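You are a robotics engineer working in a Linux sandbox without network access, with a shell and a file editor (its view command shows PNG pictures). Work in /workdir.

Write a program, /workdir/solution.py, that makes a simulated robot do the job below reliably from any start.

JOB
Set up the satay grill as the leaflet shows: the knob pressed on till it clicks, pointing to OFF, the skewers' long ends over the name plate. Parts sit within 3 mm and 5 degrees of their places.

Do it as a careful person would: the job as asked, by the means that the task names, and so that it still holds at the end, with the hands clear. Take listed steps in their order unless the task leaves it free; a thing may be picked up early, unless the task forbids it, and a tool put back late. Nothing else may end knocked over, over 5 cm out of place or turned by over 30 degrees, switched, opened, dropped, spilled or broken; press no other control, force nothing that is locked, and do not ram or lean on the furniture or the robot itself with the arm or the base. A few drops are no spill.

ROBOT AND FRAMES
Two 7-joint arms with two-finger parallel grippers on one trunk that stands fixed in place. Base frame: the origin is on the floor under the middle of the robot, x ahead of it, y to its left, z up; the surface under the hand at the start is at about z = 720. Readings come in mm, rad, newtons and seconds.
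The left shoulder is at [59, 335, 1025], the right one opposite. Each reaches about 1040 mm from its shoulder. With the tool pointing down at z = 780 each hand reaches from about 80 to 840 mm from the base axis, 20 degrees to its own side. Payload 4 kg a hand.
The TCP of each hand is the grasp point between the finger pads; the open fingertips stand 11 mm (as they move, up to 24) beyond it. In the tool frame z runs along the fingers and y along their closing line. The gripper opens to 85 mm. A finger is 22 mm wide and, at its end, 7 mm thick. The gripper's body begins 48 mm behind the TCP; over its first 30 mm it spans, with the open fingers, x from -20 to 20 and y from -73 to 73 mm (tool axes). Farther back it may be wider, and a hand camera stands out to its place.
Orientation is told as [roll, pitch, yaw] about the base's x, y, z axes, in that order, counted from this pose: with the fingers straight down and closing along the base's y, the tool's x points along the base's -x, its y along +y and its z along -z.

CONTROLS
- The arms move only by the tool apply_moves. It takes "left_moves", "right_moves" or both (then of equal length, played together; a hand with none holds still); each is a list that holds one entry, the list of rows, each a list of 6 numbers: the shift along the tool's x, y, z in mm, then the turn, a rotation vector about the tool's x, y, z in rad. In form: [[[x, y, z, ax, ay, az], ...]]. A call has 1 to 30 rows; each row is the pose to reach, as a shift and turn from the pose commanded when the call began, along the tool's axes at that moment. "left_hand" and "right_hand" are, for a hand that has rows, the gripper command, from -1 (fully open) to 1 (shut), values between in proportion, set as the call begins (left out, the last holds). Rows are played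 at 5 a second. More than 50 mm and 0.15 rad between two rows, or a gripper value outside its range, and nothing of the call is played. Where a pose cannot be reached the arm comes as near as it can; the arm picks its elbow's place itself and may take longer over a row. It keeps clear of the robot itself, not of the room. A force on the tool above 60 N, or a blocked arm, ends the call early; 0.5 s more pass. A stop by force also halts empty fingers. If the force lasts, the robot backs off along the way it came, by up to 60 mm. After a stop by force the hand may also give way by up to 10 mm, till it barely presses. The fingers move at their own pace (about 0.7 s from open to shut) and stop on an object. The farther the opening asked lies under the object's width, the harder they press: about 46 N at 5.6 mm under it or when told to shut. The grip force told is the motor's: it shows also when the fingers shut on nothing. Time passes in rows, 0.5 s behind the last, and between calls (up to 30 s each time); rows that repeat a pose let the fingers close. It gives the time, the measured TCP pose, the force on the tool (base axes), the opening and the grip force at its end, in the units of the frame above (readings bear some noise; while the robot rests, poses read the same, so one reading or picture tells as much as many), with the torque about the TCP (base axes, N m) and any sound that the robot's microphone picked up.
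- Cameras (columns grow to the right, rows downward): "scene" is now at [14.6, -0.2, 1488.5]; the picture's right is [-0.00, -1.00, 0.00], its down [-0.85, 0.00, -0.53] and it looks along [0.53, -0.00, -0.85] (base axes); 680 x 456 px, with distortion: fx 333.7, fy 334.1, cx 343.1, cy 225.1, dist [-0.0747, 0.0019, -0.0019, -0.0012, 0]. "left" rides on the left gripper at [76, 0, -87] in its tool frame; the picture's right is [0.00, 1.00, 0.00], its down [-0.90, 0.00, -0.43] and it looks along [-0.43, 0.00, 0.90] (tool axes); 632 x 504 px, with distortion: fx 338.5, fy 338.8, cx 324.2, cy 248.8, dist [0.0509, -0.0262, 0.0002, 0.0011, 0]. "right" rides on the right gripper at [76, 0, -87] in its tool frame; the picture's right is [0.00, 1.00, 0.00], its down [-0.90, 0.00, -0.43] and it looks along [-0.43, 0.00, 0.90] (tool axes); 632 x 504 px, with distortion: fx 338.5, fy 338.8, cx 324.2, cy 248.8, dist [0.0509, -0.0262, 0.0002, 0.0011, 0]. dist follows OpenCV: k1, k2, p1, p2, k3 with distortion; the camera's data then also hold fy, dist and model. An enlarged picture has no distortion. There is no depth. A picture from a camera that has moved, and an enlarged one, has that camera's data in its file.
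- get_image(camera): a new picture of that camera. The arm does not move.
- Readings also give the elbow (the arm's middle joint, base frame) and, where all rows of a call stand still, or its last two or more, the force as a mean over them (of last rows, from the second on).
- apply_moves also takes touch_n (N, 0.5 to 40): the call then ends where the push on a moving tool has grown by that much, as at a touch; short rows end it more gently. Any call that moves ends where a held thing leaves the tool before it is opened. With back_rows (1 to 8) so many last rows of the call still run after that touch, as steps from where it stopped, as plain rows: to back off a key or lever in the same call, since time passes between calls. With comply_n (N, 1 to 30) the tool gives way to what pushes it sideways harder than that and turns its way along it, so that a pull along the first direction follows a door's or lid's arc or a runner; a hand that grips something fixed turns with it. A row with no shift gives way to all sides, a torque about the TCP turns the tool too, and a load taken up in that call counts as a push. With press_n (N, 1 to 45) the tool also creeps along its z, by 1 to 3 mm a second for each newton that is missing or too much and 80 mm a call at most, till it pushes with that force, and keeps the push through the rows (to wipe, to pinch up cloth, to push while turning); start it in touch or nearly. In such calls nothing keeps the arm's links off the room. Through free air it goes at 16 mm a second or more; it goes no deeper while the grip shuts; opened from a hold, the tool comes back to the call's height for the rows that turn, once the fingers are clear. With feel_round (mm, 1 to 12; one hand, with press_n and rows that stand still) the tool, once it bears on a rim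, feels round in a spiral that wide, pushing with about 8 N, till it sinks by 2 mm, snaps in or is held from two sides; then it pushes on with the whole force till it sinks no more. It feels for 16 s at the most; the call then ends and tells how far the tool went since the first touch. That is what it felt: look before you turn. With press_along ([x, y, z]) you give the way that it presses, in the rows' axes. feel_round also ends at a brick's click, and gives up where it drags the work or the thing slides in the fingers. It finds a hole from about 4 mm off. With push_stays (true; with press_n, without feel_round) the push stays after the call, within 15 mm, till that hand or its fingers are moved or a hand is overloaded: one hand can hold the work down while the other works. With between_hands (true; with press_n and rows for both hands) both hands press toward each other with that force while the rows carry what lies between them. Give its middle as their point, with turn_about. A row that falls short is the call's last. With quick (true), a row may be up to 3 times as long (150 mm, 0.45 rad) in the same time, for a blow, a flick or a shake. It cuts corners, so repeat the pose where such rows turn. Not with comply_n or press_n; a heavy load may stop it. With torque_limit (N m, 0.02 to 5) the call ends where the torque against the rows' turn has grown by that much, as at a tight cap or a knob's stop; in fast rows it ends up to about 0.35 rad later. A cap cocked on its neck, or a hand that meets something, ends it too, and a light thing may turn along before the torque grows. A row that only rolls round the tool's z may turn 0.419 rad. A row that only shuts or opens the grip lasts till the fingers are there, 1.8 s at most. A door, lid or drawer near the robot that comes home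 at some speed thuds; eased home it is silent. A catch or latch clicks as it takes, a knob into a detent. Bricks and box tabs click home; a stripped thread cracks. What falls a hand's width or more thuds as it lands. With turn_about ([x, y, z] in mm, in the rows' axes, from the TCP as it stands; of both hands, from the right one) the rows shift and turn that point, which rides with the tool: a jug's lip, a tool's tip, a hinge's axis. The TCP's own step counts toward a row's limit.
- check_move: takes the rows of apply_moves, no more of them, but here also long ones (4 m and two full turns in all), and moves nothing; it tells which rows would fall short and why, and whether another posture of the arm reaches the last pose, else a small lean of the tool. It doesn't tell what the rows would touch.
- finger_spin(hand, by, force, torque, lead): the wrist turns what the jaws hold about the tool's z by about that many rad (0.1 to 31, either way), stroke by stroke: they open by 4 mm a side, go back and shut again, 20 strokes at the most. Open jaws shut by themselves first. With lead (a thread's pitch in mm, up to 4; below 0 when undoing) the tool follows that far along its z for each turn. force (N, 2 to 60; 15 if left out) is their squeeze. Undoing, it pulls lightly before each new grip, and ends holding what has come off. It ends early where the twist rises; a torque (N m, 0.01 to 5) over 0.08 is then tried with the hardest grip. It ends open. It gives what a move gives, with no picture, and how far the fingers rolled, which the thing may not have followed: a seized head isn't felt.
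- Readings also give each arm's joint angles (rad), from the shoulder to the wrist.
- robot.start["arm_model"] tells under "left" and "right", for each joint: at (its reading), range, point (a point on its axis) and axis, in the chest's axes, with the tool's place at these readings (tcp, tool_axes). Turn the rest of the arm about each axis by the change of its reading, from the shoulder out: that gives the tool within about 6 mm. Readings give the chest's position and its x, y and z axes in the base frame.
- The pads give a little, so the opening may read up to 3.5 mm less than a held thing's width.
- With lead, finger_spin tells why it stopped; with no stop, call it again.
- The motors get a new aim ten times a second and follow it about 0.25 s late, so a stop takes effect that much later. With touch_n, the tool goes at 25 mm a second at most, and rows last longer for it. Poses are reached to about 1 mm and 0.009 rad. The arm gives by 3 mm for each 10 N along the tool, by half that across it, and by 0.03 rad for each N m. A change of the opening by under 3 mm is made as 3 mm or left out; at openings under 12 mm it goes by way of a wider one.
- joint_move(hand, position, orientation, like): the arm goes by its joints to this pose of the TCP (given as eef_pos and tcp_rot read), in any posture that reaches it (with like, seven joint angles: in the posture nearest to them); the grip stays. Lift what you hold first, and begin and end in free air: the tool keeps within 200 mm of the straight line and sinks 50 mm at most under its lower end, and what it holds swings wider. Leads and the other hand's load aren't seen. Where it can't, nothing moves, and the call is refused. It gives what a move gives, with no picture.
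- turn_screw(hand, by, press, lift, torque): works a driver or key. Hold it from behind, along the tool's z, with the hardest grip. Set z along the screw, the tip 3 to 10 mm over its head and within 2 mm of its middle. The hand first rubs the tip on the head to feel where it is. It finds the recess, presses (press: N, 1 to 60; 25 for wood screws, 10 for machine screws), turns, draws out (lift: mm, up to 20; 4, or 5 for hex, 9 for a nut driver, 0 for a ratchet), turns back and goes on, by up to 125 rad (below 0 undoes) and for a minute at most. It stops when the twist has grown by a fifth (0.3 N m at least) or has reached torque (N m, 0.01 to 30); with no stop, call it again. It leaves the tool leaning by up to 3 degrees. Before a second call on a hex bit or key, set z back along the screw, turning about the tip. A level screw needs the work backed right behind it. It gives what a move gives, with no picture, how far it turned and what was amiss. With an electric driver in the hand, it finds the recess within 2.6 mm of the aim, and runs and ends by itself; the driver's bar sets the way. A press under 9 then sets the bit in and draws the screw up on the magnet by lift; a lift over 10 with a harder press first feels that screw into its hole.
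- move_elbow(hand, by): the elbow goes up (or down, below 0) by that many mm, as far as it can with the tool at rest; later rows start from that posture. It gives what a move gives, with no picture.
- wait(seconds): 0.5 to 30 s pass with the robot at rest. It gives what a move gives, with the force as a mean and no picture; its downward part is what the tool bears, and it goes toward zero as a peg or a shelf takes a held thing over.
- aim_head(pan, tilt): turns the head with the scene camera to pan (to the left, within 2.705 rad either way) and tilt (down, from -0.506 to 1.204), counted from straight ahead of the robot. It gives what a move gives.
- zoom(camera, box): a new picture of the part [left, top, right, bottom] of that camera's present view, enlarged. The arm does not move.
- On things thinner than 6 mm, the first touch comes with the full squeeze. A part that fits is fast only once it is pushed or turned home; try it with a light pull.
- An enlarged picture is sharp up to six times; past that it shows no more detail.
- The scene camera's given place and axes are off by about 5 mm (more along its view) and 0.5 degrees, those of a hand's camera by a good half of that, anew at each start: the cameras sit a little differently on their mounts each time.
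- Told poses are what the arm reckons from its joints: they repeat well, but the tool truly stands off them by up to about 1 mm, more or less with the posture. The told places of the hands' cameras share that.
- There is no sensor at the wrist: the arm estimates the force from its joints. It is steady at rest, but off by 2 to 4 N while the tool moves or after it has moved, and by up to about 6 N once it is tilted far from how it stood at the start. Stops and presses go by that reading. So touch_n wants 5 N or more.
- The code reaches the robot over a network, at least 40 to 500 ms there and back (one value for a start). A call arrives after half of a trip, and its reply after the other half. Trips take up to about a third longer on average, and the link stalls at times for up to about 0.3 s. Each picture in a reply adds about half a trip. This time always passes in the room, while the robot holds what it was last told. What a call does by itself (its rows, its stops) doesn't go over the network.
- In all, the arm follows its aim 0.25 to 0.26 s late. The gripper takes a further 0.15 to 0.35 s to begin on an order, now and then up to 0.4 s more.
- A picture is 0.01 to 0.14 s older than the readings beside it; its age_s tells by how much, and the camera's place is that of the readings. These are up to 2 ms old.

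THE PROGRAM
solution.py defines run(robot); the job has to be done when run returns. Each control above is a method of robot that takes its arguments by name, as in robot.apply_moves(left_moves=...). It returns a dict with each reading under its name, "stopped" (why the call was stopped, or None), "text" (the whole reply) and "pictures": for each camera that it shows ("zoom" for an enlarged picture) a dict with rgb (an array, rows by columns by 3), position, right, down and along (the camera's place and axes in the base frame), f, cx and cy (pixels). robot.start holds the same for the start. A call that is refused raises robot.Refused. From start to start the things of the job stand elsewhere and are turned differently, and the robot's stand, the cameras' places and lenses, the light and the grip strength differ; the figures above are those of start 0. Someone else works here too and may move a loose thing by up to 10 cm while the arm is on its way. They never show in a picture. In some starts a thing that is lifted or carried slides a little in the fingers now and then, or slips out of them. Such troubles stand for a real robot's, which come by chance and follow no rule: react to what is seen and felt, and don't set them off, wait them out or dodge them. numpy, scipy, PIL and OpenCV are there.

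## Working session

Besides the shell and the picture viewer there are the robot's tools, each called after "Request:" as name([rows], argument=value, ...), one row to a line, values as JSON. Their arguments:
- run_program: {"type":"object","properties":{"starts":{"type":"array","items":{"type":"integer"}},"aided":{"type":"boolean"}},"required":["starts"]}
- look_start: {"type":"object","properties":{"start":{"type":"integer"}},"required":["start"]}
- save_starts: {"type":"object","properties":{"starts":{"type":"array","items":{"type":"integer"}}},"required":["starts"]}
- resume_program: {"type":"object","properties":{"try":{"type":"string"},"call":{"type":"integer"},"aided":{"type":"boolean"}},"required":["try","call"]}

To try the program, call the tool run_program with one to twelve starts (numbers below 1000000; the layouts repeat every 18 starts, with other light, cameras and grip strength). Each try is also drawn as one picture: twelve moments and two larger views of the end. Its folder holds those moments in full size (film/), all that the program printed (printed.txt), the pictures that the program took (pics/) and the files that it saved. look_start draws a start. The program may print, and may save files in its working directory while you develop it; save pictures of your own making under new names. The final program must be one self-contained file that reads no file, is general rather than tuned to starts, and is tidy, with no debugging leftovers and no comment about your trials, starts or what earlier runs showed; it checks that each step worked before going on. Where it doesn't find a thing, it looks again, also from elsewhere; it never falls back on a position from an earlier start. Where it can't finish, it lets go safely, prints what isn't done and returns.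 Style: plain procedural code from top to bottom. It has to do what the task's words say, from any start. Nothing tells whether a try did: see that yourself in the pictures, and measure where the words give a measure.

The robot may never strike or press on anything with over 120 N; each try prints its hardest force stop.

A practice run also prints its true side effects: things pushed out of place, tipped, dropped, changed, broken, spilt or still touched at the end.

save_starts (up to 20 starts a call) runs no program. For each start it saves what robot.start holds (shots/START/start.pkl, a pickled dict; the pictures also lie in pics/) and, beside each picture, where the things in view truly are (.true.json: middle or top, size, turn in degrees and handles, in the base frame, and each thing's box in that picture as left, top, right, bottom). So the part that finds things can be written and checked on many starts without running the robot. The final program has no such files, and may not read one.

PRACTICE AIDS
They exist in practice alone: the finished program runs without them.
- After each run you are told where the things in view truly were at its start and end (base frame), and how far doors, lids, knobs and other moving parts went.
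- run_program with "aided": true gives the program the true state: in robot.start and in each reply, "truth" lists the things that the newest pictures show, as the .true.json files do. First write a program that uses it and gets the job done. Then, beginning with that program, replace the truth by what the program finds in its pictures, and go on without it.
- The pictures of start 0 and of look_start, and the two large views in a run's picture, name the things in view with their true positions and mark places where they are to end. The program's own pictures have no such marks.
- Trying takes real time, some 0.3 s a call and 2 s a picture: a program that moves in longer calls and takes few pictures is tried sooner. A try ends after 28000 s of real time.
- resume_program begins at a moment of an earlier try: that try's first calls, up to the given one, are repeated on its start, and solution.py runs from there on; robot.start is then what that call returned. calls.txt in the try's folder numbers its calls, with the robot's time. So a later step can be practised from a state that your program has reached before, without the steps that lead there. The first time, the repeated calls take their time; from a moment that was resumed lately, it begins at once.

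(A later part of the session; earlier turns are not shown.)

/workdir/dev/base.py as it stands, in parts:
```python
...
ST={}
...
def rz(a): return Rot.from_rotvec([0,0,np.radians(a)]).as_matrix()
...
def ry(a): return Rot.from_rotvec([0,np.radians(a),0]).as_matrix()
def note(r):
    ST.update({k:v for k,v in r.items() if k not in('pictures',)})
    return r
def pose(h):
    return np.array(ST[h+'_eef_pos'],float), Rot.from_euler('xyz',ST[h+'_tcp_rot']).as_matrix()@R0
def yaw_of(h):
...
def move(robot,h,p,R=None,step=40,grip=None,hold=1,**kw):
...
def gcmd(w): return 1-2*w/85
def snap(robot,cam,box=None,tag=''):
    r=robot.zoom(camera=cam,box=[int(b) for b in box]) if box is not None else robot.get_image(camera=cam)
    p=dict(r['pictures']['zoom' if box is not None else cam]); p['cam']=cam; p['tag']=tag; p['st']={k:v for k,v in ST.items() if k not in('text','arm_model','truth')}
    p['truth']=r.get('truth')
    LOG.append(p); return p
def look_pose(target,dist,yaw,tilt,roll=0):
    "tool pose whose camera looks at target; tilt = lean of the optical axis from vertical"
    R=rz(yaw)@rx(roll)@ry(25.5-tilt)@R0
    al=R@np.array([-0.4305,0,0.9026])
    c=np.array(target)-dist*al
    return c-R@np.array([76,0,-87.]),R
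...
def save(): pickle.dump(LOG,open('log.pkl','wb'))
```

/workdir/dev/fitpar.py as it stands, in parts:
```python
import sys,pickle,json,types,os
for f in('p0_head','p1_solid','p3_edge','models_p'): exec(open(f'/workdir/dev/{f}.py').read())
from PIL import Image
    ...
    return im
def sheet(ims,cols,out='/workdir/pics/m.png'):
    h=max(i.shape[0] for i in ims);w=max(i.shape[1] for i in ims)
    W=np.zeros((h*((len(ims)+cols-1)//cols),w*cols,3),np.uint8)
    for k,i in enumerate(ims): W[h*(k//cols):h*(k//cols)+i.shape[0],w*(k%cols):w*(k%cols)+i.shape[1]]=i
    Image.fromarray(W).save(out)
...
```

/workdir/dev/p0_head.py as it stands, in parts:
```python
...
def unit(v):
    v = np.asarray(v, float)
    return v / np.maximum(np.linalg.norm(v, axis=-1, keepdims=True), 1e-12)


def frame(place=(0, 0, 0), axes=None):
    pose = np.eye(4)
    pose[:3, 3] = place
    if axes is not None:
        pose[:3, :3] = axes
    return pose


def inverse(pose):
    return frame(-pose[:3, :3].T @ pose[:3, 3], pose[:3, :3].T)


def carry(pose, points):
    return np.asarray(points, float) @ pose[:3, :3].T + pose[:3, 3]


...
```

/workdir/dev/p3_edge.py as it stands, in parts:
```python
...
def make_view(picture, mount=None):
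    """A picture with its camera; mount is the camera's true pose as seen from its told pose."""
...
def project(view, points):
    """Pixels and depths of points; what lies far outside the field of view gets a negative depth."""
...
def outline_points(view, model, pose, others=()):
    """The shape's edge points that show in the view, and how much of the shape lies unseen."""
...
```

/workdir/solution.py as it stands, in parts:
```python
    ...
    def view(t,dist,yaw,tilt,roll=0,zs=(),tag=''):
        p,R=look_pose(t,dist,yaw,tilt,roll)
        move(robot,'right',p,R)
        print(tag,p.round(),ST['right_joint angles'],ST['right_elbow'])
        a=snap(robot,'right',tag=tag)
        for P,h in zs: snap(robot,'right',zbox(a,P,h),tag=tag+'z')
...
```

```bash
cd /workdir; export OMP_NUM_THREADS=1 OPENBLAS_NUM_THREADS=1; cat > dev/p1_solid.py <<'E'


# ---------------------------------------------------------------- building shapes from convex solids

def loft(rings, paint=None, hides=True, traced=True):
    """A convex solid through rings of equally many corners: its face planes and its edges with their two faces."""
    rings = np.asarray(rings, float)
    middle = rings.mean((0, 1))

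    def planes_of(faces):
        centre = faces.mean(-2, keepdims=True)
        normal = unit(np.cross(faces - centre, np.roll(faces, -1, -2) - centre).sum(-2))
        normal *= np.sign((normal * (centre[..., 0, :] - middle)).sum(-1, keepdims=True))
        return np.concatenate([normal, -(normal * centre[..., 0, :]).sum(-1, keepdims=True)], -1)

    before = np.roll(rings, 1, 1)
    sides = planes_of(np.stack([before[:-1], rings[:-1], rings[1:], before[1:]], 2))
    caps = planes_of(rings[[0, -1]])
    bands = np.concatenate([caps[:1, None] + 0 * sides[:1], sides, caps[1:, None] + 0 * sides[:1]])[..., :3]
    round_edges = np.stack([before, rings, bands[:-1], bands[1:]], 2)
    long_edges = np.stack([rings[:-1], rings[1:], bands[1:-1], np.roll(bands[1:-1], -1, 1)], 2)
    return dict(planes=np.concatenate([caps, sides.reshape(-1, 4)]), corners=rings.reshape(-1, 3),
                edges=np.concatenate([round_edges, long_edges]).reshape(-1, 4, 3), paint=paint, hides=hides, traced=traced)


def ring(outline, axis, at):
    return np.insert(np.asarray(outline, float), 'xyz'.index(axis), at, axis=1)


def prism(outline, axis, start, end, **more):
    return loft([ring(outline, axis, start), ring(outline, axis, end)], **more)


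def rectangle(xs, ys, radius=0):
    """An outline, with rounded corners if a radius is given."""
    (x0, x1), (y0, y1) = sorted(xs), sorted(ys)
    centres = [(x1 - radius, y1 - radius), (x0 + radius, y1 - radius), (x0 + radius, y0 + radius), (x1 - radius, y0 + radius)]
    angles = np.radians([0, 30, 60, 90] if radius else [0])
    return np.array([(x + radius * np.cos(a + k * np.pi / 2), y + radius * np.sin(a + k * np.pi / 2))
                     for k, (x, y) in enumerate(centres) for a in angles])


def circle(x, y, radius, n):
    angles = np.arange(n) * 2 * np.pi / n
    return np.c_[x + radius * np.cos(angles), y + radius * np.sin(angles)]


def block(xs, ys, zs, **more):
    return prism(rectangle(xs, ys), 'z', *zs, **more)


def rounded_block(xs, ys, zs, radius, **more):
    """A block whose upright and top edges are rounded."""
    rings = [ring(rectangle(xs, ys, radius), 'z', zs[0])]
    for a in np.radians([0, 30, 60, 85]):
        inset = radius * (1 - np.cos(a))
        outline = rectangle((xs[0] + inset, xs[1] - inset), (ys[0] + inset, ys[1] - inset), radius - inset)
        rings.append(ring(outline, 'z', zs[1] - radius * (1 - np.sin(a))))
    return loft(rings, **more)


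def round_solid(axis, centre, profile, n, **more):
    """A solid of revolution; the profile lists (place along the axis, radius)."""
    return loft([ring(circle(*centre, radius, n), axis, at) for at, radius in profile], **more)


def mark(outline, z, paint=None):
    """A flat printed figure or the mouth of a hole, facing up."""
    corners = ring(outline, 'z', z)
    edges = [[a, b, (0, 0, 1), (0, 0, 1)] for a, b in zip(np.roll(corners, 1, 0), corners)]
    return dict(planes=None, edges=np.array(edges, float), corners=corners, paint=paint, hides=False, traced=True)


def points_along(edges, spacing):
    """Evenly spaced points on the edges: each point's edge, its place and the length that it stands for."""
    length = np.linalg.norm(edges[:, 1] - edges[:, 0], axis=1)
    counts = np.where(length > 0.3, np.ceil(length / spacing), 0).astype(int)
    index = np.repeat(np.arange(len(edges)), counts)
    part = (np.arange(len(index)) - np.repeat(np.cumsum(counts) - counts, counts) + 0.5) / counts[index]
    return index, edges[index, 0] + part[:, None] * (edges[index, 1] - edges[index, 0]), length[index] / counts[index]


def shape(solids, spacing):
    """Solids joined into one shape, with points along those edges that can show in a picture."""
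    edges = np.concatenate([s['edges'] for s in solids if s['traced']])
    owner = np.concatenate([[i] * len(s['edges']) for i, s in enumerate(solids) if s['traced']])
    index, points, length = points_along(edges, spacing)
    keep = np.ones(len(index), bool)
    for i, solid in enumerate(solids):
        if solid['hides']:
            normals = solid['planes'][:, :3].T
            heights = points @ normals + solid['planes'][:, 3]
            flush = (np.abs(heights) < 0.02) & (np.maximum(edges[index, 2] @ normals, edges[index, 3] @ normals) > 0.98)
            outside = heights.max(1)
            keep &= (owner[index] == i) | (outside > 0.02) | ((outside > -0.05) & ~flush.any(1))
    index = index[keep]
    a, b = edges[index, 2], edges[index, 3]
    printed = np.array([s['planes'] is None for s in solids])[owner[index]]
    bodies = [s for s in solids if s['hides']]
    hull = np.concatenate([np.r_[s['corners'], points_along(s['edges'], 4 * spacing)[1]] for s in bodies])
    hull = hull[np.unique(np.round(hull / spacing), axis=0, return_index=True)[1]]
    return dict(points=points[keep], along=unit(edges[index, 1] - edges[index, 0]), faces=(a, b),
                weight=length[keep] / spacing, sharp=printed | ((a * b).sum(1) < 0.8), solids=solids,
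                planes=np.concatenate([s['planes'] for s in bodies]).astype(np.float32),
                starts=np.cumsum([0] + [len(s['planes']) for s in bodies[:-1]]),
                hull=hull, box=np.array([hull.min(0), hull.max(0)]), radius=np.linalg.norm(hull, axis=1).max())


def distances(model, pose, points, within=25):
    """About how far each point is from the shape (below 0: inside), up to a limit."""
    points = carry(inverse(pose), points)
    near = ((points > model['box'][0] - within) & (points < model['box'][1] + within)).all(1)
    result = np.full(len(points), float(within))
    if near.any():
        heights = points[near].astype(np.float32) @ model['planes'][:, :3].T + model['planes'][:, 3]
        result[near] = np.minimum(np.maximum.reduceat(heights, model['starts'], axis=1).min(1), within)
    return result


def clearance(model, pose, others):
    """The least gap between a shape and some others, each given with its pose."""
    points = carry(pose, model['hull'])
    gap = 25
    for other, where in others:
        gap = min(gap, distances(other, where, points).min(), distances(model, pose, carry(where, other['hull'])).min())
    return gap
E
cat > dev/p2_shapes.py <<'E'


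# ---------------------------------------------------------------- the kit, in mm
# Grill frame: the middle of the firebox, on the board; x from the name plate to the back, y away from the console.
# Part frames: x along the part's grip, z up as the part is fitted.

def grill_shape():
    solids = [rounded_block((-104.5, 104.5), (-210.8, -133.5), (13.5, 80), 4.4, paint='red'),
              mark(rectangle((-99.5, 10), (-205.9, -138.3)), 80.1, paint='black'),
              mark([(-23.2, -176.6), (-11.2, -172.2), (-23.2, -167.8)], 80.2),
              round_solid('z', (-60, -172.2), [(80, 3), (90, 3), (92, 2)], 12),
              round_solid('z', (0, -115), [(36, 4), (45, 4), (48, 2.5)], 12),
              block((-55, 55), (-130, 130), (12, 20))]
    solids += [mark(rectangle((x, x + 3.9), (-195.9, -148.2)), 80.1) for x in 22.1 + 14.05 * np.arange(6)]
    for s in (-1, 1):
        solids += [block((-55, 55), (s * 130, s * 133), (12, 85)),
                   block((s * 55, s * 58), (-133, 133), (12, 82.5)),
                   block((s * 55, s * 69), (-133, 133), (82.5, 85), paint='steel'),
                   block((s * 43, s * 55), (-130, 130), (55.3, 58)),
                   prism([(s * 130, 20), (s * 100, 20), (s * 100, 28.5), (s * 104.2, 36), (s * 130, 36)], 'x', -20, 20),
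                   block((s * 40.5, s * 46), (-100, 100), (20, 28), traced=False),
                   block((s * 9, s * 14), (110, 122), (36, 55), traced=False)]
        solids += [prism([(y - 3, 58), (y + 3, 58), (y + 3, 62), (y, 68), (y - 3, 62)], 'x', s * 44, s * 55)
                   for y in (-126, -42, 42, 126)]
        solids += [round_solid('z', (s * 62, y), [(85, 2.5), (96, 2.5), (98, 1.5)], 12) for y in (-124.1, 124.1)]
    return shape(solids, 3)


def bench_shape():
    """What the hands keep off: board, table, platter, burner rests, the wall beside them and the leaflet behind."""
    solids = [block((-215, 115), (-466, 414), (-15, 0)),
              block((-255, 470), (-516, 480), (-60, -15)),
              block((-205, 105), (200, 410), (0, 4)),
              block((-500, 500), (-600, -516), (-60, 900)),
              prism([(118, -15), (230, 300), (400, 300), (400, -15)], 'y', -516, 130)]
    solids += [block((-196 + s * 9, -196 + s * 18), (y - 6, y + 6), (0, 23)) for s in (-1, 1) for y in (-36, 104)]
    return shape(solids, 6)


def liner_shape():
    solids = [loft([ring(rectangle((-98, 98), (-38, 38), 5.8), 'z', 0), ring(rectangle((-99.1, 99.1), (-39.1, 39.1), 5.8), 'z', 10.1)], hides=False),
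              rounded_block((-39.4, 39.4), (-5.9, 5.9), (1.5, 17.8), 1, paint='steel'),
              block((-96, 96), (-36, 36), (0.2, 1.5), paint='steel', traced=False)]
    for s in (-1, 1):
        solids += [block((-94, 94), (s * 37, s * 37.8), (0.2, 9.5), traced=False),
                   block((s * 97, s * 97.8), (-34, 34), (0.2, 9.5), traced=False)]
    return shape(solids, 2)


def burner_shape():
    solids = [round_solid('x', (0, 0), [(-123.3, 8), (113, 8)], 24, paint='steel'),
              round_solid('z', (115, 0), [(-13.9, 9.45), (6.5, 9.45), (7.5, 9), (8, 8)], 24, paint='brass')]
    solids += [mark(circle(x, 0, 1.3, 6), 8.1) for x in 95.1 - 7.51 * np.arange(27)]
    return shape(solids, 2)


def tent_shape():
    solids = [rounded_block((-16, 16), (-3, 3), (15, 32), 1, paint='steel')]
    for s in (-1, 1):
        solids += [block((-38.1, 38.1), (s * 42, s * 54.1), (0, 2.1), paint='steel'),
                   prism([(0, 14.7), (s * 42, 0), (s * 42, 2.1), (0, 16.8)], 'x', -38.1, 38.1, paint='steel')]
    return shape(solids, 2)


def rail_shape():
    solids = [block((-117, 117), (-5, 5), (0, 16), paint='steel')]
    solids += [prism([(x - 16.9, 16), (x + 16.9, 16), (x + 9.1, 26), (x - 9.1, 26)], 'y', -3, 3, paint='steel') for x in range(-76, 77, 38)]
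    for s in (-1, 1):
        solids += [block((s * 117, s * 131), (-6.45, 6.45), (0, 7.7)),
                   mark(circle(s * 124.1, 0, 3.15, 14), 7.75),
                   prism([(s * 97.2, 16), (s * 117, 16), (s * 117, 26), (s * 105, 26)], 'y', -3, 3, paint='steel')]
    return shape(solids, 2)


def knob_shape():
    return shape([round_solid('z', (0, 0), [(0, 18), (13, 18)], 32, paint='black'),
                  rounded_block((-17.5, 17.5), (-5.95, 5.95), (12, 28), 2, paint='black'),
                  mark([(1.8, -3.9), (16.5, 0), (1.8, 3.9)], 28.4, paint='white')], 1)


def skewer_shape():
    """The origin is the middle of the meat; the long end points along x."""
    return shape([round_solid('x', (0, 0), [(-76.5, 0.3), (-67, 1.75), (115.2, 1.75)], 12, paint='bamboo'),
                  round_solid('x', (0, 0), [(-43, 4), (-38, 8.5), (32, 8.5), (43, 3)], 12, paint='meat', traced=False)], 2)


def fingertip(opening):
    """How far the fingertips stand beyond the TCP."""
    return np.sqrt(57.15 ** 2 - (opening / 2 - 5.8) ** 2) - 32.4


@functools.lru_cache(maxsize=None)
def hand_shape(opening):
    """The gripper with its linkage, camera and wrist, in the tool frame."""
    tip, y = fingertip(opening), opening / 2
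    swing = np.arcsin(36.7 / 57.15) - np.arcsin((y - 5.8) / 57.15)
    knuckle = np.array([30.6, -82.8]) + 31.8 * np.array([np.cos(swing - 0.13), np.sin(swing - 0.13)])
    joint = np.array([y + 25.7, tip - 51.2])
    out = 7 * unit((joint - knuckle)[::-1] * (1, -1))
    link = [joint + out, joint + (0, 7), (y, tip - 46), (12, -83), (31, -92), knuckle - (0, 7), knuckle + (6, -3), knuckle + out]
    link = cv2.convexHull(np.array(link, np.float32))[:, 0]
    solids = [block((-20, 20), (-42, 42), (-80, -62), traced=False),
              block((-38, 38), (-43, 43), (-140, -80), traced=False),
              block((62, 92), (-16, 16), (-125, -95), traced=False),
              block((0, 90), (-48, 48), (-195, -155), traced=False),
              round_solid('z', (0, 0), [(-340, 47), (-140, 47)], 8, traced=False)]
    for s in (-1, 1):
        solids += [prism(rectangle((-10.7, 10.7), (tip - 39.7, tip), 4), 'y', s * y, s * (y + 6.75)),
                   prism([(s * (y + 6.8), tip - 5), (s * (y + 13), tip - 9), (s * (y + 22), tip - 44), (s * (y + 6.8), tip - 44)], 'x', -7.5, 7.5, traced=False),
                   prism(link * (s, 1), 'x', -14, 14, traced=False),
                   prism([(s * (y + 1), tip - 52), (s * (y + 14), tip - 47), (s * 19, -76), (s * 6, -80)], 'x', -19.5, 19.5, traced=False)]
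    return shape(solids, 1.5)


SHAPES = dict(grill=grill_shape(), bench=bench_shape(), liner=liner_shape(), burner=burner_shape(), tent=tent_shape(),
              rail=rail_shape(), knob=knob_shape(), skewer=skewer_shape())
E
sed -i '1i import functools\n' dev/p0_head.py
cat > dev/util.py <<'E'
import sys,pickle,json,os,time
from PIL import Image
def load(*names):
    for f in names: exec(open(f'/workdir/dev/{f}.py').read(),globals())
R0=np.diag([-1.,1,-1]) if 'np' in globals() else None
def toolpose(st,cam):
    return frame(st[cam+'_eef_pos'],Rotation.from_euler('xyz',st[cam+'_tcp_rot']).as_matrix()@np.diag([-1.,1,-1]))
def draw(view,items,sc=1.5,hull=False,text=None):
    im=cv2.resize(view['rgb'].astype(np.uint8),None,fx=sc,fy=sc,interpolation=cv2.INTER_CUBIC)
    for m,T in items:
        if hull:
            u,d=project(view,carry(T,m['hull']));U=u[d>0]
        else:
            idx=outline_points(view,m,T,[o for o in items if o[1] is not T])
            if len(idx)==0: continue
            U=project(view,carry(T,m['points'][idx]))[0]
        for u in U:
            u=(u+.5)*sc-.5
            if abs(u).max()<5000: cv2.circle(im,(int(u[0]*16),int(u[1]*16)),10,(0,255,0),-1,cv2.LINE_AA,4)
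    if text: cv2.putText(im,text,(3,12),0,.45,(0,255,255),1,cv2.LINE_AA)
    return im
def sheet(ims,cols,out='/workdir/pics/m.png'):
    h=max(i.shape[0] for i in ims);w=max(i.shape[1] for i in ims)
    W=np.zeros((h*((len(ims)+cols-1)//cols),w*cols,3),np.uint8)
    for k,i in enumerate(ims): W[h*(k//cols):h*(k//cols)+i.shape[0],w*(k%cols):w*(k%cols)+i.shape[1]]=i
    Image.fromarray(W).save(out)
E
cat > dev/g2.py <<'E'
def run(robot):
    note(robot.start)
    move(robot,'left',[380,300,1050],rz(90)@R0)
    move(robot,'right',[450,-120,950],rz(-90)@R0)
    p,R=look_pose([450,-120,1000],260,0,0)
    # left camera looks level at the right hand
    R=rz(90)@ry(-55)@R0
    al=R@np.array([-0.4305,0,0.9026]);print(al)
    R=rz(-90)@ry(-55)@R0
    al=R@np.array([-0.4305,0,0.9026]);print(al)
    move(robot,'left',[420,300,1000],rz(30)@R0)
    move(robot,'left',[420,300,1000],rz(-20)@R0)
    move(robot,'left',[420,300,1000],R0)
    move(robot,'left',np.array([450,-120,1000])-260*al-R@np.array([76,0,-87.]),R)
    print(ST['text'])
    for yaw,w in((-90,14),(-90,26),(-135,26),(-180,26),(-270,14),(-270,85)):
        move(robot,'right',[450,-120,950],rz(yaw)@R0,grip=gcmd(w),hold=4)
        snap(robot,'left',tag=f'{yaw} {w}')
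    save()
E
cat dev/base.py dev/g2.py > solution.py
```

```text
(no output)
```

Request:
run_program(starts=[0])

```text
start 0: the program ran to its end; ended at 35 s after 18 calls; force stops 0; side effects: none; picture: runs/005_start0/film.png
truly, at the start (base frame, mm): drip liner middle [581.0, -442.0, 744.0], turned 168.0 degrees; burner tube middle [389.0, 30.0, 756.0], turned -90.0 degrees; flame tent middle [400.0, -271.0, 751.0], turned 77.0 degrees; flame tent middle [535.0, -301.0, 751.0], turned 0.0 degrees; flame tent middle [645.0, -301.0, 751.0], turned 0.0 degrees; notched rail middle [476.0, 20.0, 748.0], turned -90.0 degrees; notched rail middle [433.0, 20.0, 748.0], turned -90.0 degrees; satay skewer middle [410.0, 300.0, 748.0], turned 0.0 degrees; satay skewer middle [460.0, 300.0, 748.0], turned 0.0 degrees; satay skewer middle [510.0, 300.0, 748.0], turned 0.0 degrees; satay skewer middle [560.0, 300.0, 748.0], turned 0.0 degrees; satay skewer middle [610.0, 300.0, 748.0], turned 0.0 degrees; satay skewer middle [660.0, 300.0, 748.0], turned 0.0 degrees; grill knob middle [356.0, -143.0, 742.0], turned 113.0 degrees; grill body middle [585.0, -44.0, 784.0], turned -90.0 degrees; grill board middle [535.0, -30.0, 739.0], turned -90.0 degrees
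truly, at the end (base frame, mm): drip liner middle [581.0, -442.0, 744.0], turned 168.0 degrees; burner tube middle [389.0, 30.0, 756.0], turned -90.0 degrees; flame tent middle [400.0, -271.0, 751.0], turned 77.0 degrees; flame tent middle [535.0, -301.0, 751.0], turned 0.0 degrees; flame tent middle [645.0, -301.0, 751.0], turned 0.0 degrees; notched rail middle [476.0, 20.0, 748.0], turned -90.0 degrees; notched rail middle [433.0, 20.0, 748.0], turned -90.0 degrees; satay skewer middle [410.0, 300.0, 748.0], turned 0.0 degrees; satay skewer middle [460.0, 300.0, 748.0], turned 0.0 degrees; satay skewer middle [510.0, 300.0, 748.0], turned 0.0 degrees; satay skewer middle [560.0, 300.0, 748.0], turned 0.0 degrees; satay skewer middle [610.0, 300.0, 748.0], turned 0.0 degrees; satay skewer middle [660.0, 300.0, 748.0], turned 0.0 degrees; grill knob middle [356.0, -143.0, 742.0], turned 113.0 degrees; grill body middle [585.0, -44.0, 784.0], turned -90.0 degrees; grill board middle [535.0, -30.0, 739.0], turned -90.0 degrees
[ 2.19000660e-16  9.86291291e-01 -1.65065136e-01]
[ 2.19000660e-16 -9.86291291e-01 -1.65065136e-01]
MOVE left [ 450.    21.6 1055.3] err [-0.1  3.5 -2.9] None 
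t: 17.1
left_eef_pos: [449.9, 25.1, 1052.4]
left_tcp_rot: [-0.033, -0.949, -1.52]
left_wrist_force: [-1.7, -0.4, 1.0]
left_ft_torque: [0.69, 0.02, 0.17]
left_grip_width: 85.1
left_grasp_force: 0.0
left_joint angles: [-0.178, 1.749, -2.642, 1.866, 1.501, 1.695, 3.058]
left_elbow: [465.0, 420.9, 953.1]
left hand out of reach, approached as far as the arm can: row 13 (row 13: joint 7 at its end (1 is at the shoulder); short by 4.0 mm and 0.017 rad)
right_eef_pos: [450.1, -120.3, 950.4]
right_tcp_rot: [0.0, 0.0, -1.571]
right_wrist_force: [1.1, 1.9, 1.3]
right_ft_torque: [-0.21, 0.17, -0.01]
right_grip_width: 85.1
right_grasp_force: 0.1
right_joint angles: [0.188, 0.45, -0.44, 1.651, 0.211, 1.089, 0.883]
right_elbow: [239.0, -301.8, 1404.9]
left joints allow a turn about the tool's z of: [0.0, -6.283]
chest position: [-0.0, -0.0, 1024.9]
chest axes: [[1.0, 0.0, 0.0], [0.0, 1.0, 0.0], [0.0, 0.0, 1.0]]
head pan, tilt: [-0.002, 1.014]
```

```bash
cd /workdir; export OMP_NUM_THREADS=1 OPENBLAS_NUM_THREADS=1; cat > dev/t.py <<'E'
exec(open('/workdir/dev/util.py').read())
t=time.time();load('p0_head','p1_solid','p2_shapes','p3_edge');print(time.time()-t,{k:(len(m['points']),len(m['hull']),len(m['planes'])) for k,m in SHAPES.items()})
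t=time.time();m=hand_shape(20);print(time.time()-t,len(m['hull']),len(m['planes']))
L=pickle.load(open('/workdir/runs/005_start0/log.pkl','rb'))
ML=frame((0.72,-0.93,-0.84),Rotation.from_rotvec([-0.00306,-0.00679,0.00405]).as_matrix())
MR=frame((-1.87,-1.52,0.72),Rotation.from_rotvec([-0.0039,-0.0006,0]).as_matrix())
ims=[]
for p in [L[0],L[1],L[3],L[5]]:
    v=make_view(p,ML);ims.append(draw(v,[(hand_shape(round(p['st']['right_grip_width'])),toolpose(p['st'],'right'))],2,hull=True)[:600,330:960])
L4=pickle.load(open('/workdir/runs/004_start0/log.pkl','rb'))
for p in [L4[60],L4[56]]:
    v=make_view(p,MR);ims.append(draw(v,[(hand_shape(round(p['st']['right_grip_width'])),toolpose(p['st'],'right'))],1,hull=True))
sheet(ims,3)
# leaflet lean
E
python3 dev/t.py
```

```text
0.4775583744049072 {'grill': (5099, 1714, 370), 'bench': (4310, 1233, 54), 'liner': (1304, 594, 96), 'burner': (3443, 959, 100), 'tent': (1170, 244, 90), 'rail': (1266, 416, 60), 'knob': (1362, 456, 100), 'skewer': (660, 334, 64)}
0.007700204849243164 1664 114
```

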